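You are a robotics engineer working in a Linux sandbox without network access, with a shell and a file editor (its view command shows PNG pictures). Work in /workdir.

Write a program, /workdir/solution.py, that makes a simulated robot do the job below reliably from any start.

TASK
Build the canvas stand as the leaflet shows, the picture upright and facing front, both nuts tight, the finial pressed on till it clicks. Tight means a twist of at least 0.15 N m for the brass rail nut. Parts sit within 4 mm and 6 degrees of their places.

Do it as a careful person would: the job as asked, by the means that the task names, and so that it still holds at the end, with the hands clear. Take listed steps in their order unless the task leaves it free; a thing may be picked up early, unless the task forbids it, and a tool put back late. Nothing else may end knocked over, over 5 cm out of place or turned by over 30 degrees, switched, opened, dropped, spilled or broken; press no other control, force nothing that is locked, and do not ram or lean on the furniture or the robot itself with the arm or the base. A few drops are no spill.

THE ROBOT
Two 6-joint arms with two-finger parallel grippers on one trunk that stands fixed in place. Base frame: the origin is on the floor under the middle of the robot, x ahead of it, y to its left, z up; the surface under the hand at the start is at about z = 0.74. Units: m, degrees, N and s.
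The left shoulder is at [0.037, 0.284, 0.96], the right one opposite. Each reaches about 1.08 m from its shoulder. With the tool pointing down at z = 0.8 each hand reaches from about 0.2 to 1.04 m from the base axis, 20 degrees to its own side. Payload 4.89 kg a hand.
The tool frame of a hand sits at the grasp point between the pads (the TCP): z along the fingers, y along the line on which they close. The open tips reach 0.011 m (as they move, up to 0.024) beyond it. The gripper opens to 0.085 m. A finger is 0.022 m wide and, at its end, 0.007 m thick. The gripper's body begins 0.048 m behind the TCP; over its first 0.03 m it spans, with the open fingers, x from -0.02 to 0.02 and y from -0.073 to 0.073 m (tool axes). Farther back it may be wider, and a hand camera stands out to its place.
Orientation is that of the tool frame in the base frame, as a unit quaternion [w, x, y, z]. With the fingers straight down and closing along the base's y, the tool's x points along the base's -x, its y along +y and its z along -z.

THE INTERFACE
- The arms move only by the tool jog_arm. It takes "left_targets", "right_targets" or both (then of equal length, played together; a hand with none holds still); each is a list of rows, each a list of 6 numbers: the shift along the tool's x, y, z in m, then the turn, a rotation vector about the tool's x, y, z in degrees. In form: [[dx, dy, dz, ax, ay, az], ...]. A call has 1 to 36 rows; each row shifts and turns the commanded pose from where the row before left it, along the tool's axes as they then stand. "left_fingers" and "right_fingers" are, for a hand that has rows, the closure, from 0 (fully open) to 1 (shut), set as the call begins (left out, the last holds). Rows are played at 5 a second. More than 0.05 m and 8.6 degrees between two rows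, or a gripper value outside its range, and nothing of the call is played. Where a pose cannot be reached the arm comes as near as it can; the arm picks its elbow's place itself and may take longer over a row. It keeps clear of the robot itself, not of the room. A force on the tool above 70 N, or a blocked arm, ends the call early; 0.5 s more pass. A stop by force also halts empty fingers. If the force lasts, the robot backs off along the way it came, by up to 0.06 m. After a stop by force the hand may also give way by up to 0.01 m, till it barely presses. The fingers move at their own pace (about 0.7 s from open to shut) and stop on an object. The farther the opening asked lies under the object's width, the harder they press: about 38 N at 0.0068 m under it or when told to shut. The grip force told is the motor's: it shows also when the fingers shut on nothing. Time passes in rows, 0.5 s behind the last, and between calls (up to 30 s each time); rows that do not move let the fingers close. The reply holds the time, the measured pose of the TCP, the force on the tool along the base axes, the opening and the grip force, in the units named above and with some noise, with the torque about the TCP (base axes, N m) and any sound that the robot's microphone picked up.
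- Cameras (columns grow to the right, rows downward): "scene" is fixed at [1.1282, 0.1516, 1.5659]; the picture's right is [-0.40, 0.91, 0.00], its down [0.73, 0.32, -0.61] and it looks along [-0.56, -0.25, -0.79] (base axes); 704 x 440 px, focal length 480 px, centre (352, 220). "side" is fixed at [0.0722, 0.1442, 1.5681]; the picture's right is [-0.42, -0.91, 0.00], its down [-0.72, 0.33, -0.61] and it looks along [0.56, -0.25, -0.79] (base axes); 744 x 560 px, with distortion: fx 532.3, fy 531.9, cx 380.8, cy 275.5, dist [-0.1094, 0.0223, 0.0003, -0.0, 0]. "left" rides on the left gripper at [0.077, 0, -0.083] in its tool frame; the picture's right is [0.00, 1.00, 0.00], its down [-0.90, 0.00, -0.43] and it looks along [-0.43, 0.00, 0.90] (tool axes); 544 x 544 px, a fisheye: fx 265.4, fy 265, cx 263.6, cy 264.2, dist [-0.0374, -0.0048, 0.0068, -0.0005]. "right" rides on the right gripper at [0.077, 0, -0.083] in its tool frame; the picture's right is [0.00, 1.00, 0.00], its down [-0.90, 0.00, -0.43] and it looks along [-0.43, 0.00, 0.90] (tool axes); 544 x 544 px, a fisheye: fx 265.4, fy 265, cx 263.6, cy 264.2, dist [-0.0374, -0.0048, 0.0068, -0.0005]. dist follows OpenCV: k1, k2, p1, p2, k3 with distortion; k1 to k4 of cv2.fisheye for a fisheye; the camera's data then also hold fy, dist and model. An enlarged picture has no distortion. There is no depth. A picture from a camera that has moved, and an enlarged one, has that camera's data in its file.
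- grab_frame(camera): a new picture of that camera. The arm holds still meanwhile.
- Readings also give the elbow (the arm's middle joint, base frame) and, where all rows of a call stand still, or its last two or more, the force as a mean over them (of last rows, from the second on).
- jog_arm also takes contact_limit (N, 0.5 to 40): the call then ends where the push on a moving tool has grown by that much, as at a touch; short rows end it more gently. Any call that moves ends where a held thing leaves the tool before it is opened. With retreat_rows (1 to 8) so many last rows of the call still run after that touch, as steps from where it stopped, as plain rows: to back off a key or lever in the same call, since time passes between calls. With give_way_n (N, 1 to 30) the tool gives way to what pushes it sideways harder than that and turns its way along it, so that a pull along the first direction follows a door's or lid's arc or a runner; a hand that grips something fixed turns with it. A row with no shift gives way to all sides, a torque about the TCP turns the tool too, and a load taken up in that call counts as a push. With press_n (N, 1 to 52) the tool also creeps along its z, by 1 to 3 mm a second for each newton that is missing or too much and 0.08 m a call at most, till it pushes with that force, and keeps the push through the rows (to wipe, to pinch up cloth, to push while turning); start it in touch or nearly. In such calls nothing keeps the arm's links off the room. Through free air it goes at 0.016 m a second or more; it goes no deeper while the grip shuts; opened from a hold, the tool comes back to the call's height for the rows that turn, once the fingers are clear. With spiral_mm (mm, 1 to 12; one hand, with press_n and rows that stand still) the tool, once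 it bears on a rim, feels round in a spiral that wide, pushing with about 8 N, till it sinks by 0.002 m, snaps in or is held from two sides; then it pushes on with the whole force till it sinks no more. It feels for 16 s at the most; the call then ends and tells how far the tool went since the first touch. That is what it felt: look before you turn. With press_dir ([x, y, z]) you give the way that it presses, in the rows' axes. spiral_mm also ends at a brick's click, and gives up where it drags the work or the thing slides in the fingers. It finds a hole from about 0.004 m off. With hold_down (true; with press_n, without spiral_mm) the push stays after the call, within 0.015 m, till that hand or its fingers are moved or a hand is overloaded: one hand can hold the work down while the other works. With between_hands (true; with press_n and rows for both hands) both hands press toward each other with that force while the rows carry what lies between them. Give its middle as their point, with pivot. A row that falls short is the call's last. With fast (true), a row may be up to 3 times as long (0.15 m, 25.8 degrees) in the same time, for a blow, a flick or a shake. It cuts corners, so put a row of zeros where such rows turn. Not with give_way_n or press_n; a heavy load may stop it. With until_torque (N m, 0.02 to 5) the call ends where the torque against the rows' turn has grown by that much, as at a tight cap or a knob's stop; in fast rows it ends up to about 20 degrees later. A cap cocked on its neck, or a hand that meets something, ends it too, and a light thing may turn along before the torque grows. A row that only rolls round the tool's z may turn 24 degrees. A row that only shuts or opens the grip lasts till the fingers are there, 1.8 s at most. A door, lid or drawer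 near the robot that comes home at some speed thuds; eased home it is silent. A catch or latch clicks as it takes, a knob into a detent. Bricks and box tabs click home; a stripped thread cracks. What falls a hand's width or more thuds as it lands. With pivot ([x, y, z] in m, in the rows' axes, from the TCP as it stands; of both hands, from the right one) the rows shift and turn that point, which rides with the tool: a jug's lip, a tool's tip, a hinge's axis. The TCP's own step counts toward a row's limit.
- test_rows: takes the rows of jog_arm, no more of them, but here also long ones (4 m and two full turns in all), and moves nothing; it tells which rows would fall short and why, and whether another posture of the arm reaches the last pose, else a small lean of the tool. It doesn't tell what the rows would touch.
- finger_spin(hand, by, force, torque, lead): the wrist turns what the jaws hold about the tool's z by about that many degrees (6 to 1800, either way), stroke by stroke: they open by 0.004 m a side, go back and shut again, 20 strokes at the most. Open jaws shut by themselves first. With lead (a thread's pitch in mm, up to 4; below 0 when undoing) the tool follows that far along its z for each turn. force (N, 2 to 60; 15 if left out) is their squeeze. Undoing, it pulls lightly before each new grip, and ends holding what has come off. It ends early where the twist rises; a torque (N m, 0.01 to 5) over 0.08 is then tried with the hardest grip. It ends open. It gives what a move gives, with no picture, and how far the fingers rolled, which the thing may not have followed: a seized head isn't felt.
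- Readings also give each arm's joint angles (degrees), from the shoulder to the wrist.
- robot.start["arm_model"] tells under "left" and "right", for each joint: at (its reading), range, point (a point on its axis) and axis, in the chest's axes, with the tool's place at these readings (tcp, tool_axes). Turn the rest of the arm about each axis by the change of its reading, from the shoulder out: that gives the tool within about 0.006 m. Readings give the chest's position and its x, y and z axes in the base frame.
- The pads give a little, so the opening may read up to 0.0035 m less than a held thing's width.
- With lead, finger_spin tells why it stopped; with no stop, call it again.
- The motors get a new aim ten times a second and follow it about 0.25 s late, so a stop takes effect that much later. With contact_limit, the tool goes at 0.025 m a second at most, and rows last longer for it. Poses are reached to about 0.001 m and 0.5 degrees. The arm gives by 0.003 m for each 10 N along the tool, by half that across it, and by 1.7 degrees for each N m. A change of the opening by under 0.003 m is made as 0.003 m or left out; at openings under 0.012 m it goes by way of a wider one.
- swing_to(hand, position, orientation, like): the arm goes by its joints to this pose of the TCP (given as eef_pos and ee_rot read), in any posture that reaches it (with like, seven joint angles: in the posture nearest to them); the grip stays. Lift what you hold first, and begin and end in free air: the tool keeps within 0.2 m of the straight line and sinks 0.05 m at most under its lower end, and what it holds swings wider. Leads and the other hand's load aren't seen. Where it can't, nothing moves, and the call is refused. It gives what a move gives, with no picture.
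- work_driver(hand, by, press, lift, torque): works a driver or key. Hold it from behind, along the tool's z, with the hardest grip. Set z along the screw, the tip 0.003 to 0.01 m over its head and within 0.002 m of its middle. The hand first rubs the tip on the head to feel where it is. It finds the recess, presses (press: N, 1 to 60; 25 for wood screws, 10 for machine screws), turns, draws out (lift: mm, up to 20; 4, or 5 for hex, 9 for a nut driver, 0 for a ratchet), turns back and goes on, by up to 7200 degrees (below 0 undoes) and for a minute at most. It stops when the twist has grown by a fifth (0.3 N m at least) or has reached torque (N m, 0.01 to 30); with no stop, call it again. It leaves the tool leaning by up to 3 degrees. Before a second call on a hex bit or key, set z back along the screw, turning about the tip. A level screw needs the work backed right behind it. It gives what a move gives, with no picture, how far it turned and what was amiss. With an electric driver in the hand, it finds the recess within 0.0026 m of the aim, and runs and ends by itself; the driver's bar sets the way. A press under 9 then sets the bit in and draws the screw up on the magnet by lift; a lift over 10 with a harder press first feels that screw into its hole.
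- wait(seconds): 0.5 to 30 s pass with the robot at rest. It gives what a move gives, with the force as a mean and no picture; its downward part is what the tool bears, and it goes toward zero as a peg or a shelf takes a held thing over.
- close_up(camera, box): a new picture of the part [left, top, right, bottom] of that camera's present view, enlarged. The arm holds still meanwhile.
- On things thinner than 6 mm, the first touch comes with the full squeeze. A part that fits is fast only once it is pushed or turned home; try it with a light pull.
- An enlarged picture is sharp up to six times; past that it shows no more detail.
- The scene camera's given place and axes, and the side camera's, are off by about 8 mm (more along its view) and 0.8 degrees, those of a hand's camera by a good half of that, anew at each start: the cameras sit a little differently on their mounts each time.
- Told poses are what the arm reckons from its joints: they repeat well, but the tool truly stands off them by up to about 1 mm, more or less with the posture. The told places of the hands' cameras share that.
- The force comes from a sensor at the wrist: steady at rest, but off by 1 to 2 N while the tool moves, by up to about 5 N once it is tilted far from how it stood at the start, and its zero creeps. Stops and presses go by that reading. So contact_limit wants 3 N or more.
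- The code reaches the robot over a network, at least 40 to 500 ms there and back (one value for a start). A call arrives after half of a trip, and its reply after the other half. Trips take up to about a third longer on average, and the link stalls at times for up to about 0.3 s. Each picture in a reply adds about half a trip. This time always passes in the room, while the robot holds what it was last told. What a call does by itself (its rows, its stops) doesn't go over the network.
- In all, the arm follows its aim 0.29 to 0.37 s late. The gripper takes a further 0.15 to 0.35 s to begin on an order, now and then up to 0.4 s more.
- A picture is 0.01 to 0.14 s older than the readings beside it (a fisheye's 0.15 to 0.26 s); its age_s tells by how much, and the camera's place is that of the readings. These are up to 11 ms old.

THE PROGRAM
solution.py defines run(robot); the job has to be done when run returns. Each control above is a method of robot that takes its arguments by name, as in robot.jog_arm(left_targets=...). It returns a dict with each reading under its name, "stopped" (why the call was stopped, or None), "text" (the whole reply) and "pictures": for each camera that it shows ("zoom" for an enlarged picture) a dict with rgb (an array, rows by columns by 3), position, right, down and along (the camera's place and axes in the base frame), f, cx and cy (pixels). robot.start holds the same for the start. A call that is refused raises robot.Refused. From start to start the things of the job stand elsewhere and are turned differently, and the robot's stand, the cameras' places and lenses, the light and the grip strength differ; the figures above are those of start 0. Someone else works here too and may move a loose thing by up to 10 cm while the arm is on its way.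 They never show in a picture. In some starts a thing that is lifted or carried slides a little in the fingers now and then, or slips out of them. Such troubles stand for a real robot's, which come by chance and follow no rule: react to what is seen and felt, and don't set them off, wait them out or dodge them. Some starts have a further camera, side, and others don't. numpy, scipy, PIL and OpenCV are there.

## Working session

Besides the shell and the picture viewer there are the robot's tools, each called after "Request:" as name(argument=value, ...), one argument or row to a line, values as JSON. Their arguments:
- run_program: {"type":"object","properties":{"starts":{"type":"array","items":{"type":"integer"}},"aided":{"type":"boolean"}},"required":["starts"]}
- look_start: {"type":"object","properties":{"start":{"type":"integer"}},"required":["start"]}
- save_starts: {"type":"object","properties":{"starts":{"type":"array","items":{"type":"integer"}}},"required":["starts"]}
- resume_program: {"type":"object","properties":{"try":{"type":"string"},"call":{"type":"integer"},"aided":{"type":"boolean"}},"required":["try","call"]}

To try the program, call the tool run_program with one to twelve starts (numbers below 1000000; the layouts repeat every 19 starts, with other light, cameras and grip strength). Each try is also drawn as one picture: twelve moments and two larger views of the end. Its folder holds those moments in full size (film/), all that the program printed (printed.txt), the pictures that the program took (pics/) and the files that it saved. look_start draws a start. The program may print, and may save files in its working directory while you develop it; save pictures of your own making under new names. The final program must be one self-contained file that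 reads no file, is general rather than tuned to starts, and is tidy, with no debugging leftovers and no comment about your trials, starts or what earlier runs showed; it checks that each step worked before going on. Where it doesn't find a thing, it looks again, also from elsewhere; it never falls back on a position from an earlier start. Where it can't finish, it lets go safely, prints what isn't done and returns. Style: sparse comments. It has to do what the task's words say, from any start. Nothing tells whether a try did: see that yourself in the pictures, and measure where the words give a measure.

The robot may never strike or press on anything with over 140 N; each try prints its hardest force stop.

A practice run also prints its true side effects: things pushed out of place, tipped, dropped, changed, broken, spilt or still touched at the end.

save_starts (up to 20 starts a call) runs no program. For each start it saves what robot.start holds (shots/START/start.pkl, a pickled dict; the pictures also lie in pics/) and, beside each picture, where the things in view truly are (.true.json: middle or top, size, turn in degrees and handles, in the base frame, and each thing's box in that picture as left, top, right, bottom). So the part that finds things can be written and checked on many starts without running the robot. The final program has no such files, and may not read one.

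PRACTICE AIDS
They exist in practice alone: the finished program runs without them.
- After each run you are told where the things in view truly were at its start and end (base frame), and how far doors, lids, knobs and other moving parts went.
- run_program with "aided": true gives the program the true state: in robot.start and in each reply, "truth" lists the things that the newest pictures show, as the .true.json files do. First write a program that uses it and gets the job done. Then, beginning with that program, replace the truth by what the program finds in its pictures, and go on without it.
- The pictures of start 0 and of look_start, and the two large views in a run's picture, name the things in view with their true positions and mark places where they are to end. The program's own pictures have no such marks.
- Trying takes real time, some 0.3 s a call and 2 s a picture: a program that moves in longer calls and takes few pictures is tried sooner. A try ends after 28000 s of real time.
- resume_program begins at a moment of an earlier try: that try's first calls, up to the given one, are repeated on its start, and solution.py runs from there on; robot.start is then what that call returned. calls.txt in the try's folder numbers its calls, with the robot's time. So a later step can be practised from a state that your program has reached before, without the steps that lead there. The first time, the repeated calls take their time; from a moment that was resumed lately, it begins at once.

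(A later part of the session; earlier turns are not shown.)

```bash
cd /workdir && wc -l src/*.py dev/*.py && cat src/a_geometry.py src/b_parts.py
```

```text
  163 src/a_geometry.py
  262 src/b_parts.py
  230 src/c_arm.py
  239 src/d_vision.py
  244 src/e_cell.py
  156 src/f_plan.py
   12 dev/build.py
   12 dev/grid.py
   87 dev/hooks.py
   85 dev/lib0.py
  150 dev/meas.py
   54 dev/off.py
   53 dev/plan_test.py
   15 dev/sheet.py
    2 dev/sub.py
   23 dev/t_self.py
    6 dev/t_survey.py
    8 dev/truth.py
 1801 total
"""Builds the canvas stand. Lengths are in mm, angles in degrees, poses are 4 x 4 matrices."""
import itertools
from collections import namedtuple
from functools import lru_cache

import cv2
import numpy as np
from scipy.linalg import eigh
from scipy.sparse.csgraph import shortest_path
from scipy.spatial.transform import Rotation

inv, norm = np.linalg.inv, np.linalg.norm
X, Y, Z = np.eye(3)
SAME = np.eye(4)


class Trouble(Exception):
    """A step did not work."""


class Slipped(Trouble):
    """The part is not in the fingers."""


# Geometry

def unit(v):
    return v / norm(v, axis=-1, keepdims=True)


def moved(T, v):
    T = np.array(T)
    T[..., :3, 3] += v
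    return T


def shift(x, y, z):
    return moved(SAME, (x, y, z))


def twist(v):
    """The pose for a shift and a rotation vector; also for rows of them."""
    v = np.asarray(v, float)
    T = np.tile(SAME, v.shape[:-1] + (1, 1))
    T[..., :3, :3] = Rotation.from_rotvec(v[..., 3:], degrees=True).as_matrix()
    return moved(T, v[..., :3])


def turn(x, y, z):
    return twist((0, 0, 0, x, y, z))


def offset(A, B):
    """The shift and the rotation vector from A to B, in A's axes."""
    D = inv(A) @ B
    return np.r_[D[:3, 3], Rotation.from_matrix(D[:3, :3]).as_rotvec(degrees=True)]


def frame(origin, z, y):
    z = unit(np.asarray(z, float))
    x = unit(np.cross(y, z))
    return np.r_[np.c_[x, np.cross(z, x), z, origin], [[0, 0, 0, 1]]]


def carry(T, points):
    return np.asarray(points, float) @ T[:3, :3].T + T[:3, 3]


def about(axis, angles):
    c, s = np.cos(np.radians(angles)), np.sin(np.radians(angles))
    i, j = (axis + 1) % 3, (axis + 2) % 3
    R = np.tile(np.eye(3), (len(c), 1, 1))
    R[:, i, i], R[:, i, j], R[:, j, i], R[:, j, j] = c, -s, s, c
    return R


def heading(azimuth, elevation=0):
    a, e = np.radians([azimuth, elevation])
    return np.array([np.cos(a) * np.cos(e), np.sin(a) * np.cos(e), np.sin(e)])


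class Solid(namedtuple('Solid', 'T half round')):
    """A box, or a cylinder along its z."""

    def at(self, T):
        return Solid(T @ self.T, self.half, self.round)

    def corners(self):
        if self.round:
            return carry(self.T, [self.half * (heading(a) + s * Z) for a in range(0, 360, 45) for s in (-1, 1)])
        return carry(self.T, self.half * list(itertools.product((-1, 1), repeat=3)))

    def balls(self):
        r = self.half.min()
        axes = [np.linspace(r - h, h - r, 1 + int(np.ceil(2 * (h - r) / max(12, 1.3 * r)))) for h in self.half]
        inner = np.array(list(itertools.product(*axes)))
        if self.round:
            inner = inner[norm(inner[:, :2], axis=1) <= self.half[0] - r + 2]
        return np.r_[np.c_[carry(self.T, inner), np.full(len(inner), r)], np.pad(self.corners(), ((0, 0), (0, 1)))]

    def distance(self, points):
        d = np.abs((points - self.T[:3, 3]) @ self.T[:3, :3])
        if self.round:
            d = np.stack([np.hypot(d[..., 0], d[..., 1]), d[..., 2]], -1) - self.half[1:]
        else:
            d = d - self.half
        return norm(np.maximum(d, 0), axis=-1) + np.minimum(d.max(-1), 0)

    def hides(self, eye, points, grow):
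        o, d, half = (eye - self.T[:3, 3]) @ self.T[:3, :3], (points - eye) @ self.T[:3, :3] + 1e-9, self.half + grow
        ends = (-half - o) / d, (half - o) / d
        enter, leave = np.minimum(*ends).max(1), np.maximum(*ends).min(1)
        if self.round:
            a = (d[:, :2] ** 2).sum(1)
            mid = -(d[:, :2] @ o[:2]) / a
            span = np.sqrt(np.maximum(mid ** 2 - (o[:2] @ o[:2] - half[0] ** 2) / a, 0))
            enter, leave = np.maximum(enter, mid - span), np.minimum(leave, mid + span)
        return (enter < leave) & (enter < 1) & (leave > 0)


def box(xs, ys, zs, T=SAME):
    ends = np.array([xs, ys, zs], float)
    return Solid(T @ shift(*ends.mean(1)), np.abs(ends[:, 1] - ends[:, 0]) / 2, False)


def rod(a, b, r):
    a, b = np.array([a, b], float)
    return Solid(frame((a + b) / 2, b - a, [0.31, 0.87, 0.38]), np.array([r, r, norm(b - a) / 2]), True)


def clearance(solids, points, radii, cap=30.0):
    """For each row of balls, the smallest gap to the solids."""
    gaps = np.full(points.shape[:2], cap)
    low, high = points - (radii + cap)[:, None], points + (radii + cap)[:, None]
    lowest, highest = low.min(1), high.max(1)
    for solid in solids:
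        span = np.abs(solid.T[:3, :3]) @ solid.half
        a, b = solid.T[:3, 3] - span, solid.T[:3, 3] + span
        rows = np.flatnonzero(((lowest < b) & (highest > a)).all(1))
        if len(rows):
            i, j = np.nonzero(((low[rows] < b) & (high[rows] > a)).all(2))
            i = rows[i]
            gaps[i, j] = np.minimum(gaps[i, j], solid.distance(points[i, j]) - radii[j])
    return gaps.min(1)


class Body:
    """A pose relative to a parent."""

    def __init__(self, T, parent=None):
        self.T, self.parent = T, parent

    def chain(self, tools):
        parent = tools.get(self.parent, self.parent)
        links = parent.chain(tools) if parent else []
        return links + [(self, links[-1][1] @ self.T if links else self.T)]

    @property
    def pose(self):
        return self.chain({})[-1][1]

    def put(self, pose, parent):
        self.T, self.parent = inv(parent.pose) @ pose, parent
# The parts: the edges that a camera sees, their solids, how they can lie and how they can be gripped

BEAM = shift(0, 32.1, 51.7) @ turn(-10, 0, 0)
SPAN, MORTISE, PLATE = 82.0, 34.0, 16.0
PEG_LEVEL, LEDGE_LEVEL, RAIL_LEVEL, CLAMP_LEVEL, MAST_LEVEL = 52.5, 60.0, 185.0, 256.0, 287.5
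ALONG_X, ALONG_Y = frame((0, 0, 0), X, Z), frame((0, 0, 0), -Y, Z)
Grip = namedtuple('Grip', 'T width cost')


def fingertip(width):
    return np.sqrt(57.5 ** 2 - (min(width, 86) / 2 - 5.5) ** 2) - 33


def rectangle(w, d, x=0, y=0):
    return [(x - w / 2, y - d / 2), (x + w / 2, y - d / 2), (x + w / 2, y + d / 2), (x - w / 2, y + d / 2)]


def circle(r, x=0, y=0, sides=16):
    return [(x, y) + heading(a)[:2] * r / np.cos(np.pi / sides) for a in np.arange(sides) * 360 / sides]


class Shape:
    def __init__(self, name, spins=1, warm=True):
        """spins is how often the part repeats about its z, 0 for a round one."""
        self.name, self.spins, self.warm = name, spins, warm
        self.edges, self.solids, self.grips, self.rests = [], [], [], []

    def line(self, a, b, n1, n2, T=SAME, smooth=False, count=None):
        a, b = np.array([a, b], float)
        count = count or int(np.clip(norm(b - a) / 3, 1, 24))
        axes = np.array([unit(b - a), n1, n2]) @ T[:3, :3].T
        for t in (np.arange(count) + 0.7) / (count + 0.4):
            self.edges.append(np.r_[carry(T, a + (b - a) * t), axes.ravel(), smooth])

    def rim(self, outline, z, up=1, T=SAME, hole=False):
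        for a, b in zip(outline, outline[1:] + outline[:1]):
            side = up * Z if hole else unit(np.array([b[1] - a[1], a[0] - b[0], 0.0]))
            self.line([*a, z], [*b, z], up * Z, side, T)

    def hole(self, outline, z0, z1, T=SAME):
        self.rim(outline, z0, -1, T, True)
        self.rim(outline, z1, 1, T, True)

    def prism(self, outline, z0, z1, T=SAME):
        self.rim(outline, z0, -1, T)
        self.rim(outline, z1, 1, T)
        sides = unit(np.cross(np.pad(np.roll(outline, -1, 0) - outline, ((0, 0), (0, 1))), Z))
        for p, n1, n2 in zip(outline, sides, np.roll(sides, 1, 0)):
            self.line([*p, z0], [*p, z1], n1, n2, T)

    def lathe(self, profile, T=SAME):
        for (r0, z0), (r1, z1) in zip(profile, profile[1:]):
            slope = np.degrees(np.arctan2(r0 - r1, z1 - z0))
            for a in range(0, 360, 15):
                self.line(heading(a) * r0 + z0 * Z, heading(a) * r1 + z1 * Z, heading(a - 7.5, slope),
                          heading(a + 7.5, slope), T, True, int(np.clip((z1 - z0) / 3, 1, 6)))

    def drum(self, r, z0, z1, T=SAME):
        self.lathe([(r, z0), (r, z1)], T)
        sides = 16 if r < 10 else 24
        self.rim(circle(r, sides=sides), z0, -1, T)
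        self.rim(circle(r, sides=sides), z1, 1, T)
        self.solids.append(rod(z0 * Z, z1 * Z, r).at(T))

    def grip(self, point, across, down, width, tilts, cost=0.0):
        """The fingers come along down, tilted about across, and reach as far as point."""
        for tilt, side in itertools.product(tilts, (1, -1)):
            T = frame(point, down, across) @ turn(0, tilt, 0)
            corner = -11 * np.clip(tilt / 30, -1, 1)
            rise = (11 - abs(corner)) * abs(np.sin(np.radians(tilt)))
            T = moved(T @ shift(-corner, 0, -fingertip(width)), -rise * np.asarray(down)) @ turn(0, 0, 90 - 90 * side)
            self.grips.append(Grip(T, width, cost(T) if callable(cost) else cost + abs(tilt) / 45))

    def finish(self, *ups, firm=1):
        """ups are the directions that may point up when the part lies loose; it is laid down in the first firm ways."""
        self.firm = firm
        self.edges = np.array(self.edges)
        inside = np.min([s.distance(self.edges[:, :3]) for s in self.solids], 0) < -1
        self.edges = np.random.default_rng(0).permutation(self.edges[~inside])
        self.balls = np.concatenate([s.balls() for s in self.solids])
        self.corners = np.concatenate([s.corners() for s in self.solids])
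        self.middle = (self.corners.min(0) + self.corners.max(0)) / 2
        self.radius = norm(self.corners - self.middle, axis=1).max()
        for up in ups:
            T = inv(frame(self.middle, up, Y if abs(up[1]) < 0.5 else Z))
            self.rests.append(shift(0, 0, -carry(T, self.corners)[:, 2].min()) @ T)
        return self


def foot_shape():
    s = Shape('foot')
    s.rim(rectangle(215.6, 179.4), 15.2)
    s.prism(rectangle(204, 33.5), -38, 0, BEAM)
    for x, w, d in ((-SPAN, 18.4, 14.4), (0, 22.5, 12.5), (SPAN, 18.4, 14.4)):
        s.rim(rectangle(w, d, x), 0, 1, BEAM, True)
    s.rim(circle(30.3, 0, -56.1, 32), 24)
    s.rim(circle(24.5, 0, -56.1, 32), 24, hole=True)
    s.solids = [box((-108, 108), (-90, 90), (0, PLATE)), box((-102, 102), (-16.75, 16.75), (-38, 0), BEAM),
                rod((0, -56.1, PLATE), (0, -56.1, 24), 30.3)]
    return s.finish(Z)


def bar_shape(name, w, d, taper, level, neck, pin, top, holds):
    s = Shape(name, 2)
    s.prism([(-w, 2), (w, 2), (w, taper), (neck, level), (-neck, level), (-w, taper)], -d, d, ALONG_Y)
    s.rim(rectangle(2 * w - 4, 2 * d - 4), 0, -1)
    s.lathe([(pin, level + 1), (pin, top - 2)])
    s.rim(circle(pin - 1, sides=8), top)
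    s.solids = [box((-w, w), (-d, d), (2, taper)), box((-neck, neck), (-d, d), (taper - 2, level)),
                box((2 - w, w - 2), (2 - d, d - 2), (0, 4)), rod(level * Z, top * Z, pin)]
    for (across, down, width, depth), side, (k, z) in itertools.product(
            ((X, Y, 2 * w, d), (Y, X, 2 * d, w)), (1, -1), enumerate(holds)):
        # The camera should look toward the end that goes in.
        s.grip(z * Z + side * down * (depth - 2), across, side * down, width, (0, 15, -15, 30, -30, 45, -45),
               lambda T: 0.25 * k + 0.8 * (T[2, 0] > 0) + 1.5 * abs(T[2, 2] + 0.5))
    return s


def upright_shape():
    s = bar_shape('upright', 9, 7, 176.5, RAIL_LEVEL, 5.5, 2.9, 210, (110, 135, 90, 160))
    s.hole(circle(3.22, 0, PEG_LEVEL, 8), -7, 7, ALONG_Y)
    return s.finish(Y, X, firm=2)


def mast_shape():
    return bar_shape('mast', 11, 6, 280.5, MAST_LEVEL, 7.25, 3.5, 298, (222, 240, 260, 150, 100)).finish(Y, X, firm=2)


def peg_shape():
    s = Shape('peg', 0)
    s.drum(7.5, 0, 18)
    s.lathe([(3, 19), (3, 34.5)])
    s.rim(circle(1.8, sides=8), 37)
    s.solids.append(rod(18 * Z, 37 * Z, 3))
    for a in range(0, 360, 15):
        side, across = heading(a), heading(a + 90)
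        for tilt in (55, 47):
            s.grip(1.3 * Z + side * (6.2 - 22 * np.cos(np.radians(tilt))), across, -Z, 15, [-tilt])
        for tilt, cost in ((0, 0), (15, 0), (30, 0.6), (45, 0.3), (55, 0.3)):
            corner = 11 * min(tilt / 30, 1)
            s.grip(6.2 * side + (15.2 - (11 + corner) * np.cos(np.radians(tilt))) * Z, across, side, 15, [-tilt], cost)
    return s.finish(Z, X, firm=2)


def ledge_shape():
    s = Shape('ledge')
    s.prism([(-41, 0), (16, 0), (16, 16), (-34.5, 16), (-34.5, 23), (-41, 23)], -104, 104, ALONG_X)
    for x, w, d in ((-SPAN, 19.2, 15.2), (0, 23.2, 13.2), (SPAN, 19.2, 15.2)):
        s.hole(rectangle(w, d, x), 0, 16)
    s.solids = [box((-104, 104), (-41, 16), (0, 16)), box((-104, 104), (-41, -34.5), (14, 23))]
    for x in (0, 20, -20):
        s.grip((x, -37.75, 16.6), Y, -Z, 6.5, [0], 0.5 + abs(x) / 30)
        s.grip((x, -12.5, 3), Y, -Z, 57, (0, 20, -20), abs(x) / 30)
    return s.finish(Z)


def rail_shape():
    s = Shape('rail', 2)
    s.prism(rectangle(200, 28), 0, 14)
    for outline in (circle(3.6, -SPAN, 0, 8), rectangle(23, 13.1), circle(3.6, SPAN, 0, 8)):
        s.hole(outline, 0, 14)
    s.solids = [box((-100, 100), (-14, 14), (0, 14))]
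    for x in (0, 25, -25, 50, -50):
        s.grip((x, 0, 2), Y, -Z, 28, (0, 15, -15, 30, -30, 45, -45), abs(x) / 40)
    return s.finish(Z)


def nut_shape():
    s = Shape('nut', 0)
    s.drum(13.25, 3.6, 15)
    s.lathe([(10, 0), (10, 3.6)])
    s.hole(circle(3.25, sides=12), 0, 15)
    s.solids.append(rod(0 * Z, 4 * Z, 10))
    for a in range(0, 180, 15):
        s.grip(4 * Z, heading(a), -Z, 26.3, [0])
        s.grip(3 * Z, heading(a), -Z, 26.3, (20, -20, 40, -40))
    return s.finish(Z)


def canvas_shape():
    s = Shape('canvas')
    s.prism(rectangle(130, 16), 0, 180)
    s.solids = [box((-65, 65), (-8, 8), (0, 180))]
    for x in (36, -36, 46, -46):
        s.grip((x, 0, 157), Y, -Z, 16, (0, 20, -20, 40, -40), abs(x) / 40)
    s.finish(Z)
    s.rests[0] = shift(0, 0, 8) @ s.rests[0]
    return s


def block_shape():
    s = Shape('block')
    s.solids = [box((-40, 40), (-35, 35), (0, 8)), box((-40, 40), (9, 22), (8, 32)), box((-40, 40), (-22, -9), (8, 32))]
    s.rim(rectangle(80, 70), 8)
    return s.finish(Z)


def clamp_shape():
    s = Shape('clamp')
    s.prism([(-41, -7), (-35, -7), (-35, 0), (9, 0), (9, -7), (15, -7), (15, 18), (-41, 18)], -26, 26, ALONG_X)
    s.hole(rectangle(23.2, 13.2), 0, 18)
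    s.solids = [box((-26, 26), (-41, 15), (0, 18)), box((-26, 26), (-41, -35), (-7, 2)), box((-26, 26), (9, 15), (-7, 2))]
    s.grip((0, -6, 3), X, -Z, 52, (0, 15, -15, 30, -30))
    s.grip((0, -13, 0), Y, -Z, 56, (0, 15, -15, 30, -30), 0.3)
    return s.finish(Z)


def pot_shape():
    s = Shape('pot', 0, False)
    s.drum(22.5, 0, 50)
    s.rim(circle(20.5, sides=24), 50, hole=True)
    for a in range(0, 180, 15):
        s.grip(20 * Z, heading(a), -Z, 45, (0, 20, -20, 40, -40))
    return s.finish(Z)


def finial_shape():
    s = Shape('finial', 0)
    s.lathe([(12.2, 0), (12.2, 16), (11, 20), (8, 23.5)])
    s.rim(circle(12.2, sides=24), 0, -1)
    s.solids = [rod(0 * Z, 16 * Z, 12.2), rod(12 * Z, 23.5 * Z, 8)]
    for a in range(0, 180, 15):
        s.grip(3 * Z, heading(a), -Z, 24.2, (0, 20, -20, 40, -40))
    return s.finish(Z)


def leaflet_shape():
    s = Shape('leaflet', 1, False)
    board = shift(0, -96.5, 0) @ turn(60.5, 0, 0)
    s.rim(rectangle(420, 306, 0, 153), 0, 1, board)
    for x in (-101, 0, 101):
        s.line((x, 10, 0), (x, 274, 0), Z, Z, board, count=16)
    for y in (98, 186, 274):
        s.line((-201, y, 0), (201, y, 0), Z, Z, board)
    s.solids = [box((-210, 210), (0, 306), (-40, 0), board), box((-210, 210), (30, 96.5), (0, 225))]
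    s.finish(Z)
    s.rests[0] = SAME
    return s


SHAPES = {s.name: s for s in (foot_shape(), leaflet_shape(), canvas_shape(), block_shape(), ledge_shape(), mast_shape(),
                              rail_shape(), upright_shape(), clamp_shape(), pot_shape(), nut_shape(), finial_shape(),
                              peg_shape())}


class Thing(Body):
    def __init__(self, shape, T, parent):
        super().__init__(T, parent)
        self.shape, self.seat = shape, None
        self.settle()

    def settle(self):
        """Notes how the part lies: its upward direction, and the height of its middle."""
        self.up, self.level = self.T[2, :3], carry(self.T, self.shape.middle)[2]

    def solids(self, pose=None):
        pose = self.pose if pose is None else pose
        return [s.at(pose) for s in self.shape.solids]

    @property
    def middle(self):
        return carry(self.pose, self.shape.middle)
```

```bash
cd /workdir && cat src/c_arm.py src/d_vision.py
```

```text
# The arms: kinematics, clearance, routes and moves

DOWN = np.diag([-1.0, 1, -1])
MOUNT = frame((76.8, 0, -83), heading(180, 64.5), -heading(0, 25.5))
JOINT_RANGE = np.array([[-55, 72], [-70, 105], [10, 158], [-58, 265], [12, 168], [-170, 170]])
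JOINT_LEVER = np.array([12, 12, 8, 5, 5, 3])
LINK_RADII = np.array([62, 58, 62, 48, 42, 42, 42])


def gripper(width):
    """The hand's solids in the tool frame, the camera last."""
    w, tip, solids = width / 2, fingertip(width), []
    for s in (1, -1):
        solids += [box((-11, 11), (s * w, s * (w + 7)), (tip - 37.5, tip)),
                   box((-7.5, 7.5), (s * (w + 7), s * (w + 13.5)), (tip - 43, tip - 7))]
        root, heel, knee = (w + 7, tip - 43), (w + 26, tip - 49), (58, -65 - width / 4)
        for a, b, wide, thick in ((root, heel, 13.5, 7), (heel, knee, 13.5, 9), (knee, (30, -92), 13.5, 9),
                                  (root, (13, -80), 19.5, 7)):
            a, b = np.array([(0, s * a[0], a[1]), (0, s * b[0], b[1])])
            solids.append(box((-wide, wide), (-thick, thick), (-3, norm(b - a) + 3), frame(a, b - a, np.cross(b - a, X))))
    return solids + [box((-21, 21), (-23, 23), (-88, -48)), box((-21, 21), (-44, 44), (-112, -71)),
                     rod(-205 * Z, -102 * Z, 40), box((-58, -25), (-19, 19), (-124, -82)),
                     box((28, 72), (-13, 13), (-130, -106)), box((65, 103), (-14, 14), (-117, -82))]


@lru_cache(64)
def gripper_balls(width):
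    """Balls that fill the hand, with a reserve everywhere but at the fingers' ends."""
    return np.concatenate([s.balls() + [0, 0, 0, 3 * (s.T[2, 3] < -20)] for s in gripper(width)])


class Arm(Body):
    def __init__(self, cell, name, side):
        super().__init__(SAME)
        self.cell, self.name, self.side = cell, name, side
        self.lens = Body(MOUNT, self)
        self.fisheye = cell.robot.start['pictures'][name]
        self.held, self.grasp, self.trim = None, None, SAME
        self.base = np.array([60.0, 420 * side, 960])
        self.read(cell.robot.start)
        self.rest = np.array([-35.0, 0, 75, 75, 90, 0])

    def read(self, reply):
        w, x, y, z = reply[self.name + '_ee_rot']
        self.T = shift(*np.multiply(reply[self.name + '_eef_pos'], 1000))
        self.T[:3, :3] = Rotation.from_quat([x, y, z, w]).as_matrix()
        self.T = self.T @ self.trim
        self.q = np.delete(reply[self.name + '_joint angles'], 2)
        self.width = reply[self.name + '_gripper_width'] * 1000
        self.squeeze = reply[self.name + '_grasp_force']
        self.force = np.array(reply[self.name + '_ft_force'])

    def posture(self, q):
        """The tool poses and the ends of the links for rows of joint angles."""
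        q, s = np.atleast_2d(q), self.side
        pan = about(2, -s * q[:, 0])
        out = s * pan[:, :, 1]
        elbow = self.base + 425 * (pan @ about(1, q[:, 1]))[:, :, 2]
        wrist = elbow + 392 * (pan @ about(1, q[:, 1] + q[:, 2]))[:, :, 2]
        F = pan @ about(1, q[:, 1] + q[:, 2] - q[:, 3])
        knuckle = wrist - 134 * out
        hand = knuckle + 100 * F[:, :, 0]
        T = np.tile(SAME, (len(q), 1, 1))
        T[:, :3, :3] = F @ about(0, s * (q[:, 4] - 90)) @ about(2, s * q[:, 5]) @ DOWN
        z = T[:, :3, 2]
        T[:, :3, 3] = hand + 242 * z
        links = [(self.base - 165 * out, self.base + out), (self.base - 138 * out, elbow - 138 * out),
                 (elbow - 165 * out, elbow + 15 * out), (elbow, wrist), (wrist + 25 * out, knuckle),
                 (knuckle - 25 * F[:, :, 0], hand), (hand - 30 * z, hand + 40 * z)]
        return T, np.moveaxis(np.array(links), 2, 0)

    def solve(self, T):
        """Rows of joint angles for tool poses, NaN where there are none."""
        T, s = np.reshape(T, (-1, 4, 4)), self.side
        hand = T[:, :3, 3] - 242 * T[:, :3, 2] - self.base
        with np.errstate(invalid='ignore'):
            pan = np.degrees(np.arctan2(hand[:, 1], hand[:, 0]) + np.arcsin(s * 134 / norm(hand[:, :2], axis=1)))
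            back = about(2, -pan)
            R, hand = back @ T[:, :3, :3] @ DOWN, (back @ hand[:, :, None])[:, :, 0]
            pitch = np.arctan2(R[:, 0, 2], R[:, 2, 2])
            x, z = hand[:, 0] - 100 * np.cos(pitch), hand[:, 2] + 100 * np.sin(pitch)
            bend = np.arccos((x ** 2 + z ** 2 - 425 ** 2 - 392 ** 2) / (2 * 425 * 392))
            lean = np.arctan2(x, z) - np.arctan2(392 * np.sin(bend), 425 + 392 * np.cos(bend))
            q = np.c_[-s * pan, np.degrees(np.c_[lean, bend, lean + bend - pitch,
                                                 np.pi / 2 - s * np.arcsin(np.clip(R[:, 1, 2], -1, 1)),
                                                 s * np.arctan2(R[:, 1, 0], R[:, 1, 1])])]
            q[:, 3] = (q[:, 3] + 77) % 360 - 77
            q[~((q >= JOINT_RANGE[:, 0]) & (q <= JOINT_RANGE[:, 1])).all(1)] = np.nan
        return q

    def solids(self, q=None, width=None):
        T, links = self.posture(self.q if q is None else q)
        rods = [rod(a - 0.7 * r * unit(b - a), b + 0.7 * r * unit(b - a), r) for (a, b), r in zip(links[0], LINK_RADII)]
        return rods + [s.at(self.T if q is None else T[0]) for s in gripper(self.width if width is None else width)]

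    def bulk(self, q=None):
        """What the other arm has to keep out of."""
        load = self.held.solids(self.posture(self.q if q is None else q)[0][0] @ self.held.T) if self.held else []
        return [Solid(s.T, s.half + 22, s.round) for s in self.solids(q) + load]

    def outline(self):
        """Balls that fill the hand and what it holds."""
        balls = gripper_balls(round(self.width))
        if self.held:
            load = self.held.shape.balls
            return np.r_[balls, np.c_[carry(self.held.T, load[:, :3]), load[:, 3]]]
        return balls

    def room(self, q, balls, solids):
        """The gap to the solids, less a reserve for the links; far below zero for rows without a posture."""
        q = np.atleast_2d(q)
        gaps, ok = np.full(len(q), -99.0), np.isfinite(q).all(1)
        if not ok.any():
            return gaps
        T, links = self.posture(q[ok])
        hand = balls[:, :3] @ T[:, :3, :3].transpose(0, 2, 1) + T[:, None, :3, 3]
        spots = [(k, t) for k, n in enumerate((0, 10, 5, 12, 6, 5, 4)) for t in np.linspace(0.2 * (k == 1), 1, n)]
        k, t = np.array(spots).T
        k = k.astype(int)
        arm = links[:, k, 0] + t[:, None] * (links[:, k, 1] - links[:, k, 0])
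        gap = clearance(solids, np.concatenate([hand, arm], 1), np.r_[balls[:, 3], LINK_RADII[k] + 10])
        for k in range(4):
            a, d = links[:, k, :1], links[:, k, 1:] - links[:, k, :1]
            rel = hand[:, ::3] - a
            rel -= d * np.clip((rel * d).sum(2, keepdims=True) / (d * d).sum(2, keepdims=True), 0, 1)
            gap = np.minimum(gap, (norm(rel, axis=2) - balls[::3, 3]).min(1) - LINK_RADII[k] - 30)
        gaps[ok] = gap
        return gaps

    def effort(self, q):
        """Grows near the ends of the joints' ranges."""
        spare = np.minimum(q - JOINT_RANGE[:, 0], JOINT_RANGE[:, 1] - q)
        return (np.maximum(1 - spare / 18, 0) ** 2).sum(-1)

    def route(self, goal, margin=20):
        balls, solids = self.outline(), self.cell.obstacles(self.held) + self.cell.other(self).bulk()
        ends = np.array([self.q, goal])
        slack = self.room(ends, balls, solids)

        def free(q):
            away = norm((q[:, None] - ends) * JOINT_LEVER, axis=2)
            return self.room(q, balls, solids) >= np.minimum((slack - 2 + 0.08 * away).min(1), margin)

        def between(a, b):
            return np.linspace(a, b, 2 + int(norm((b - a) * JOINT_LEVER) / 12))

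        lifted = self.solve([moved(T, up * Z) @ shift(0, 0, -back) for T in self.posture(ends)[0]
                             for up in (0, 50, 130, 250) for back in (0, 60, 150) if up or back])
        rng = np.random.default_rng(0)
        for count in (0, 30, 150):
            mix = rng.dirichlet((0.6, 0.6, 0.6), count) @ np.r_[ends, [self.rest]]
            nodes = np.r_[lifted, [self.rest], np.clip(mix + rng.normal(0, 18, mix.shape), *JOINT_RANGE.T)]
            nodes = np.r_[ends, nodes[free(nodes)]]
            p = self.posture(nodes)[0][:, :3, 3]
            steps = np.abs(nodes[:, None] - nodes)
            cost = np.maximum(norm(p[:, None] - p, axis=2) / 42, steps.max(2) / 8) + steps.sum(2) / 60 + 1.5
            proven = set()
            for _ in range(60 + 2 * count):
                before = shortest_path(cost, indices=1, return_predecessors=True)[1]
                if before[0] < 0:
                    break
                path = [0]
                while path[-1] != 1:
                    path.append(before[path[-1]])
                for i, j in zip(path, path[1:]):
                    if (i, j) not in proven and not free(between(nodes[i], nodes[j])).all():
                        cost[i, j] = cost[j, i] = 0
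                        break
                    proven.add((i, j))
                else:
                    return [between(nodes[i], nodes[j]) for i, j in zip(path, path[1:])]
        raise Trouble('no free way for the %s arm' % self.name)

    def call(self, tool, **arguments):
        reply = self.cell.call(tool, **arguments)
        if self.held and (self.width < self.grasp.width - 4.5 or self.squeeze < 4):
            self.held.put(self.held.pose, self.cell.table)
            self.held = None
            raise Slipped('the part left the fingers')
        return reply

    def play(self, poses, **options):
        """Goes through the poses, a row each, and tells whether it was stopped."""
        rows = [(offset(a, b) * np.repeat([0.001, 1], 3)).tolist() for a, b in zip([self.T] + poses, poses)]
        return any(self.call('jog_arm', **{self.name + '_targets': rows[i:i + 36]}, **options)['stopped']
                   for i in range(0, len(rows), 36))

    def line(self, goal, step=25, settle=0, **options):
        v = offset(self.T, goal)
        count = int(np.ceil(max(norm(v[:3]) / step, norm(v[3:]) / min(7, step / 2), 1)))
        return self.play([self.T @ twist(v * k / count) for k in range(1, count + 1)] + [goal] * settle, **options)

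    def nudge(self, v, step=25, **options):
        return self.line(moved(self.T, v), step, **options)

    def travel(self, q, settle=2):
        for _ in range(3):
            if np.abs(self.q - q).max() < 1.5:
                return
            poses = [self.T]
            for leg in self.route(q):
                fine = self.posture(np.linspace(leg[0], leg[-1], 2 * len(leg)))[0]
                for T, ahead in zip(fine, fine[1:]):
                    v = offset(poses[-1], ahead)
                    if norm(v[:3]) > 46 or norm(v[3:]) > 8.3:
                        poses.append(T)
                poses += [fine[-1]] * 2
            self.play(poses[1:] + poses[-1:] * (settle - 1))
            if norm(self.force) > 14:
                reached = np.argmin([norm(offset(self.T, T)) for T in poses])
                self.line(poses[max(reached - 3, 0)])
                raise Trouble('the %s arm met something on its way' % self.name)
        if np.abs(self.q - q).max() > 3:
            raise Trouble('the %s arm did not get where it was sent' % self.name)

    def window(self, points):
        """The box of the fisheye picture whose enlargement shows the points."""
        p = carry(inv(self.lens.pose), points)
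        xy = np.clip(p[:, :2] / np.maximum(p[:, 2:], 0.3 * norm(p[:, :2], axis=1, keepdims=True)), -1.4, 1.4)
        half = np.clip(np.ptp(xy, axis=0).max() / 2, 0.18, 1.1)
        middle = np.clip((xy.min(0) + xy.max(0)) / 2, half - 1.4, 1.4 - half)
        corners, c = middle + half * np.array([[[-1, -1], [-1, 1], [1, -1], [1, 1]]]), self.fisheye
        K = np.array([[c['f'], 0, c['cx']], [0, c['fy'], c['cy']], [0, 0, 1]])
        u, v = cv2.fisheye.distortPoints(corners, K, np.array(c['dist'], float))[0].T
        edges = u[:2].max(), v[::2].max(), u[2:].min(), v[1::2].min()
        return [int(np.clip(e, 0, size)) for e, size in zip(edges, 2 * c['rgb'].shape[1::-1])]

    def fingers(self, width):
        closure = float(np.clip(1 - width / 85.5, 0, 1))
        self.call('jog_arm', **{self.name + '_targets': [[0] * 6], self.name + '_fingers': closure})
# Vision: the parts' edges are matched to enlarged pictures of the hand cameras

COOL = -0.05
Match = namedtuple('Match', 'points across miss weight good')
Score = namedtuple('Score', 'share worst count')


def facing(edges, eye):
    """Which edge samples show from the eye, given in the part's frame; also for rows of eyes."""
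    far = norm(eye - edges[:, :3].mean(0), axis=-1, keepdims=True)
    f1, f2 = (eye @ n.T - (n * edges[:, :3]).sum(1) for n in (edges[:, 6:9], edges[:, 9:12]))
    return np.where(edges[:, 12] > 0, (f1 > 0) != (f2 > 0), np.maximum(f1, f2) > 0.15 * far)


def hidden(eye, points, solids, grow):
    out = np.zeros(len(points), bool)
    if len(points):
        middle = points.mean(0)
        spread, ray = norm(points - middle, axis=1).max(), middle - eye
        for solid in solids:
            rel = solid.T[:3, 3] - eye
            if norm(rel - ray * np.clip(rel @ ray / (ray @ ray), 0, 1)) < spread + norm(solid.half) + 2:
                out |= solid.hides(eye, points, grow)
    return out


class View:
    def __init__(self, arm, picture, tools, hands):
        """tools maps each arm to its tool pose at that moment, and hands lists the robot's solids."""
        self.arm, self.tools, self.hands = arm, tools, hands
        self.told = frame(np.multiply(picture['position'], 1000), picture['along'], picture['down']) @ inv(MOUNT)
        tools[arm].T = self.told
        self.f, self.centre = picture['f'], np.array([picture['cx'], picture['cy']]) - 0.5
        self.rgb = cv2.GaussianBlur(np.asarray(picture['rgb'], np.float32), (0, 0), 1.0)
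        self.size = np.array(self.rgb.shape[1::-1])
        self.slopes = [cv2.Sobel(self.rgb, cv2.CV_32F, *d, scale=1 / 8) for d in ((1, 0), (0, 1))]
        self.faint = 0.8 + 2.2 * np.median(norm(self.slopes[0][::3, ::3], axis=2))

    @property
    def camera(self):
        return self.tools[self.arm].T @ self.arm.lens.T

    def project(self, points):
        p = carry(inv(self.camera), points)
        return self.centre + self.f * p[..., :2] / np.maximum(p[..., 2:], 1e-3)

    def inside(self, uv, border=0):
        return ((uv >= border) & (uv <= self.size - 1 - border)).all(-1)

    def sample(self, image, points, outside=0):
        uv = self.project(points)
        u, v = np.moveaxis(np.clip(uv + 0.5, 0, self.size - 1).astype(int), -1, 0)
        return np.where(self.inside(uv), image[v, u], outside)

    def warmth(self):
        r, b = self.rgb[..., 0], self.rgb[..., 2]
        return (r - b) / (r + b + 10)

    def visible(self, thing, around):
        T, eye = thing.chain(self.tools)[-1][1], self.camera[:3, 3]
        edges = thing.shape.edges[facing(thing.shape.edges, carry(inv(T), eye))]
        edges = edges[self.inside(self.project(carry(T, edges[:, :3])), 6)]
        points = carry(T, edges[:, :3])
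        others = [s for t in around if t is not thing for s in t.solids(t.chain(self.tools)[-1][1])]
        return edges[~(hidden(eye, points, thing.solids(T), -0.6) | hidden(eye, points, others, 0.3)
                       | hidden(eye, points, self.hands, 1.5))]

    def match(self, T, edges, reach):
        """For each edge sample, the nearest like edge in the picture within reach."""
        points = carry(T, edges[:, :3])
        along = edges[:, 3:6] @ T[:3, :3].T
        across = unit(np.cross(points - self.camera[:3, 3], along))
        uv = self.project(points)
        tangent = unit(self.project(points + 0.1 * along) - uv)
        normal = tangent[:, ::-1] * [1, -1]
        scale = 10 * ((self.project(points + 0.1 * across) - uv) * normal).sum(1)
        span = np.maximum(reach * np.abs(scale), 2.5)[:, None]
        pitch = np.maximum(span / 16, 0.5)
        steps = np.arange(-17, 18) * pitch
        grid = (uv[:, None] + steps[..., None] * normal[:, None]).astype(np.float32)
        gx, gy = (sum(cv2.remap(g, grid + k * tangent[:, None].astype(np.float32), None, cv2.INTER_LINEAR)
                      for k in (-1.5, 0, 1.5)) / 3 for g in self.slopes)
        nx, ny = normal.T[:, :, None, None]
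        strength, skew = norm(gx * nx + gy * ny, axis=2), norm(gy * nx - gx * ny, axis=2)
        a, b, c = strength[:, :-2], strength[:, 1:-1], strength[:, 2:]
        steps = steps[:, 1:-1]
        peak = (b >= a) & (b > c) & (b > self.faint) & (b > 1.6 * skew[:, 1:-1]) & (np.abs(steps) <= span)
        appeal = peak * np.sqrt(np.minimum(b, 12 * self.faint)) * np.exp(-1.2 * (steps / span) ** 2)
        best = np.arange(len(edges)), appeal.argmax(1)
        a, b, c, found = a[best], b[best], c[best], peak[best]
        miss = (steps[best] + 0.5 * pitch[:, 0] * (a - c) / np.minimum(a - 2 * b + c, -1e-6)) * found / scale
        weight = found * np.minimum(b / (3 * self.faint), 1) / (0.3 ** 2 + (0.6 / scale) ** 2)
        return Match(points, across, miss, weight, found & (np.abs(miss) < np.hypot(0.5, 1.0 / scale)))

    def prepare(self, known):
        """Maps the distance to the edges, by direction, that the known things don't account for."""
        gx, gy = self.slopes
        xx, yy, xy = (gx * gx).sum(2), (gy * gy).sum(2), (gx * gy).sum(2)
        angle, strength = 0.5 * np.arctan2(2 * xy, xx - yy), np.sqrt(np.hypot(xx - yy, 2 * xy))
        parts = [np.int16(40 * strength * f(angle)) for f in (np.cos, np.sin)]
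        edges = cv2.Canny(*parts, 50 * self.faint, 80 * self.faint, L2gradient=True)
        self.covered, eye = np.zeros(edges.shape, np.uint8), self.camera[:3, 3]
        covers = list(self.hands)
        for thing in known:
            T = thing.chain(self.tools)[-1][1]
            covers += thing.solids(T)[thing.shape.name == 'foot':]
            shown = self.visible(thing, ())
            ends = [self.project(carry(T, shown[:, :3] + s * shown[:, 3:6])) for s in (-5, 5)]
            cv2.polylines(edges, list(np.stack(ends, 1).round().astype(np.int32)), False, 0, 5)
        for solid in covers:
            if ((solid.corners() - eye) @ self.camera[:3, 2]).min() > 8:
                corners = np.clip(self.project(solid.corners()), -9999, 9999).round().astype(np.int32)
                cv2.fillConvexPoly(self.covered, cv2.convexHull(corners), 1)
        self.covered = cv2.dilate(self.covered, np.ones((3, 3))) > 0
        self.warm = cv2.dilate(np.uint8((self.warmth() > COOL) & ~self.covered), np.ones((3, 3)))
        sector = np.degrees(angle) + 90
        self.field = np.array([cv2.distanceTransform(
            np.uint8((edges == 0) | self.covered | (np.abs((sector - 22.5 * k + 90) % 180 - 90) > 20)), cv2.DIST_L2, 3)
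            for k in range(8)])
        self.field[:, self.covered] = -1

    def rate(self, edges, poses, tolerance):
        """For each pose, about the share of the edges that the picture bears out."""
        edges, M = edges.astype(np.float32), (inv(self.camera) @ poses)[:, :3].astype(np.float32)
        p, t = M[:, :, :3] @ edges[:, :3].T + M[:, :, 3:], M[:, :, :3] @ edges[:, 3:6].T
        depth = np.maximum(p[:, 2], 1)
        x, y = p[:, 0] / depth, p[:, 1] / depth
        sector = np.rint(np.arctan2(t[:, 1] - y * t[:, 2], t[:, 0] - x * t[:, 2]) * (8 / np.pi)).astype(np.int32) % 8
        u, v = (np.rint(c + self.f * w).astype(np.int32) for c, w in zip(self.centre.tolist(), (x, y)))
        gap = self.field[sector, np.clip(v, 0, self.size[1] - 1), np.clip(u, 0, self.size[0] - 1)]
        unknown = (gap < 0) | (u < 0) | (v < 0) | (u >= self.size[0]) | (v >= self.size[1])
        worth = np.where(unknown, 0.2, np.maximum(1 - gap * depth / (self.f * tolerance), 0))
        shown = facing(edges, -(M[:, None, :, 3] @ M[:, :, :3])[:, 0])
        return (worth * shown).sum(1) / (np.maximum(shown.sum(1), 0.7 * (edges[:, 12] == 0).sum()) + 1)

    def best(self, edges, poses, tolerance, keep):
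        rating = np.concatenate([self.rate(edges, poses[i:i + 1000], tolerance) for i in range(0, len(poses), 1000)])
        order = np.argsort(-rating)[:keep]
        return poses[order], rating[order]

    def search(self, shape, rest, spots, pitch):
        """The likeliest poses, with their ratings, of a part that lies like rest on one of the spots."""
        upward = np.maximum(shape.edges[:, 6:9] @ rest[2, :3], shape.edges[:, 9:12] @ rest[2, :3])
        edges = shape.edges[(upward > 0.3) | (shape.edges[:, 12] > 0)]
        core = carry(rest, shape.balls[shape.balls[:, 3] > 0, :3])
        core = core[np.linspace(0, len(core) - 1, min(len(core), 12)).astype(int)]
        middle = carry(rest, shape.middle)
        spots = spots[self.inside(self.project(spots + middle))]
        steps = 1 if not shape.spins and abs(rest[2, 2]) > 0.99 else 4 * int(np.clip(shape.radius / pitch, 6, 45))
        poses = []
        for yaw in np.arange(steps) * 360 / steps:
            R, places = turn(0, 0, yaw), spots
            if shape.warm:
                misses = np.zeros(len(places))
                for point in carry(R, core):
                    misses += 1 - self.sample(self.warm, places + point, 0.5)
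                    keep = misses <= 0.25 * len(core)
                    places, misses = places[keep], misses[keep]
            if len(places):
                tried = moved(np.tile(R @ rest, (len(places), 1, 1)), places)
                poses.append(self.best(edges[:40 if shape.spins else 150], tried, 2 * pitch, 5000 // steps)[0])
        return list(zip(*self.best(edges, np.concatenate(poses), 1.3 * pitch, 300))) if poses else []


class Knob:
    """Lets a fit move a body about a pivot; sigma holds the likely shifts and turns along the pivot's axes."""

    def __init__(self, body, sigma, pivot=SAME, start=None):
        self.body, self.sigma, self.pivot = body, np.maximum(sigma, 1e-3), pivot
        self.start = body.T if start is None else start

    def value(self):
        return offset(self.start @ self.pivot, self.body.T @ self.pivot)

    def add(self, v):
        self.body.T = self.body.T @ self.pivot @ twist(v) @ inv(self.pivot)


def lying(thing, play=8, lift=0.5, tilt=0.1):
    """The knob of a part on a level top."""
    T, middle = thing.T, carry(thing.T, thing.shape.middle)
    spin = 0 if not thing.shape.spins and abs(T[2, 2]) > 0.9 else np.degrees(play / thing.shape.radius)
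    up = thing.up
    axis = np.cross(T[:3, :3] @ up, Z)
    level = shift(*middle[:2], thing.level) @ turn(*np.degrees(axis)) @ shift(*-middle) @ T
    return Knob(thing, [play, play, lift, tilt, tilt, spin], inv(T) @ shift(*middle), level)


def spot(views, knob, known, span=3):
    """The place of the knob's thing, roughly, where it may be too far off for a fit."""
    thing, rng = knob.body, np.random.default_rng(0)
    for view in views:
        view.prepare(known)
    edges, T = thing.shape.edges[:250], thing.T
    for scale, tolerance in ((span, 6), (span / 4, 3)):
        tried = T @ knob.pivot @ twist(rng.uniform(-scale, scale, (2000, 6)) * knob.sigma) @ inv(knob.pivot)
        parents = [thing.chain(v.tools)[-2][1] for v in views]
        T = tried[np.argmax(sum(v.rate(edges, P @ tried, tolerance) for v, P in zip(views, parents)))]
    return T


def fit(views, things, knobs, around, reaches=(4, 3, 2, 1.3, 0.9, 0.9)):
    """Turns the knobs till the things' edges lie on the pictures' edges, and scores each thing."""
    columns = {k.body: (slice(6 * i, 6 * i + 6), k) for i, k in enumerate(knobs)}
    sigma = np.concatenate([k.sigma for k in knobs])
    for n, reach in enumerate(reaches):
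        if n % 3 == 0:
            shown = [(v, t, v.visible(t, around)) for v in views for t in things]
        blocks = []
        for view, thing, edges in shown:
            if len(edges) < 3:
                continue
            m = view.match(thing.chain(view.tools)[-1][1], edges, reach)
            J = np.zeros((len(edges), len(sigma)))
            for sign, body in ((1, thing), (-1, view.arm.lens)):
                for link, T in body.chain(view.tools):
                    if link in columns:
                        F = T @ columns[link][1].pivot
                        spin = np.radians(np.cross(m.points - F[:3, 3], m.across))
                        J[:, columns[link][0]] += sign * np.c_[m.across @ F[:3, :3], spin @ F[:3, :3]]
            blocks.append((J, m.miss, m.weight, m.good, np.full(len(J), things.index(thing))))
        if not blocks:
            return {thing: Score(0, 0, 0) for thing in things}
        J, miss, weight, good, owner = map(np.concatenate, zip(*blocks))
        prior, change = np.concatenate([k.value() for k in knobs]), np.zeros(len(sigma))
        for width in (0.7, 0.5, 0.4, 0.3, 0.3):
            w = weight / (1 + ((miss - J @ change) / (width * max(reach, 1.5))) ** 2) ** 2
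            change = np.linalg.solve(J.T @ (J * w[:, None]) + np.diag(sigma ** -2), J.T @ (w * miss) - prior / sigma ** 2)
        for where, knob in columns.values():
            knob.add(change[where])
    scores = {}
    for i, thing in enumerate(things):
        mine, worst = owner == i, 1.0
        if thing in columns and (columns[thing][1].sigma > 1.4).any():
            where, knob = columns[thing]
            A = (J[mine, where] * knob.sigma / knob.sigma[:3].max())[:, knob.sigma > 1.4]
            worst = eigh(A[good[mine]].T @ A[good[mine]], A.T @ A + 0.3 * np.eye(A.shape[1]), eigvals_only=True)[0]
        scores[thing] = Score(good[mine].sum() / (mine.sum() + 8), worst, good[mine].sum())
    return scores
```

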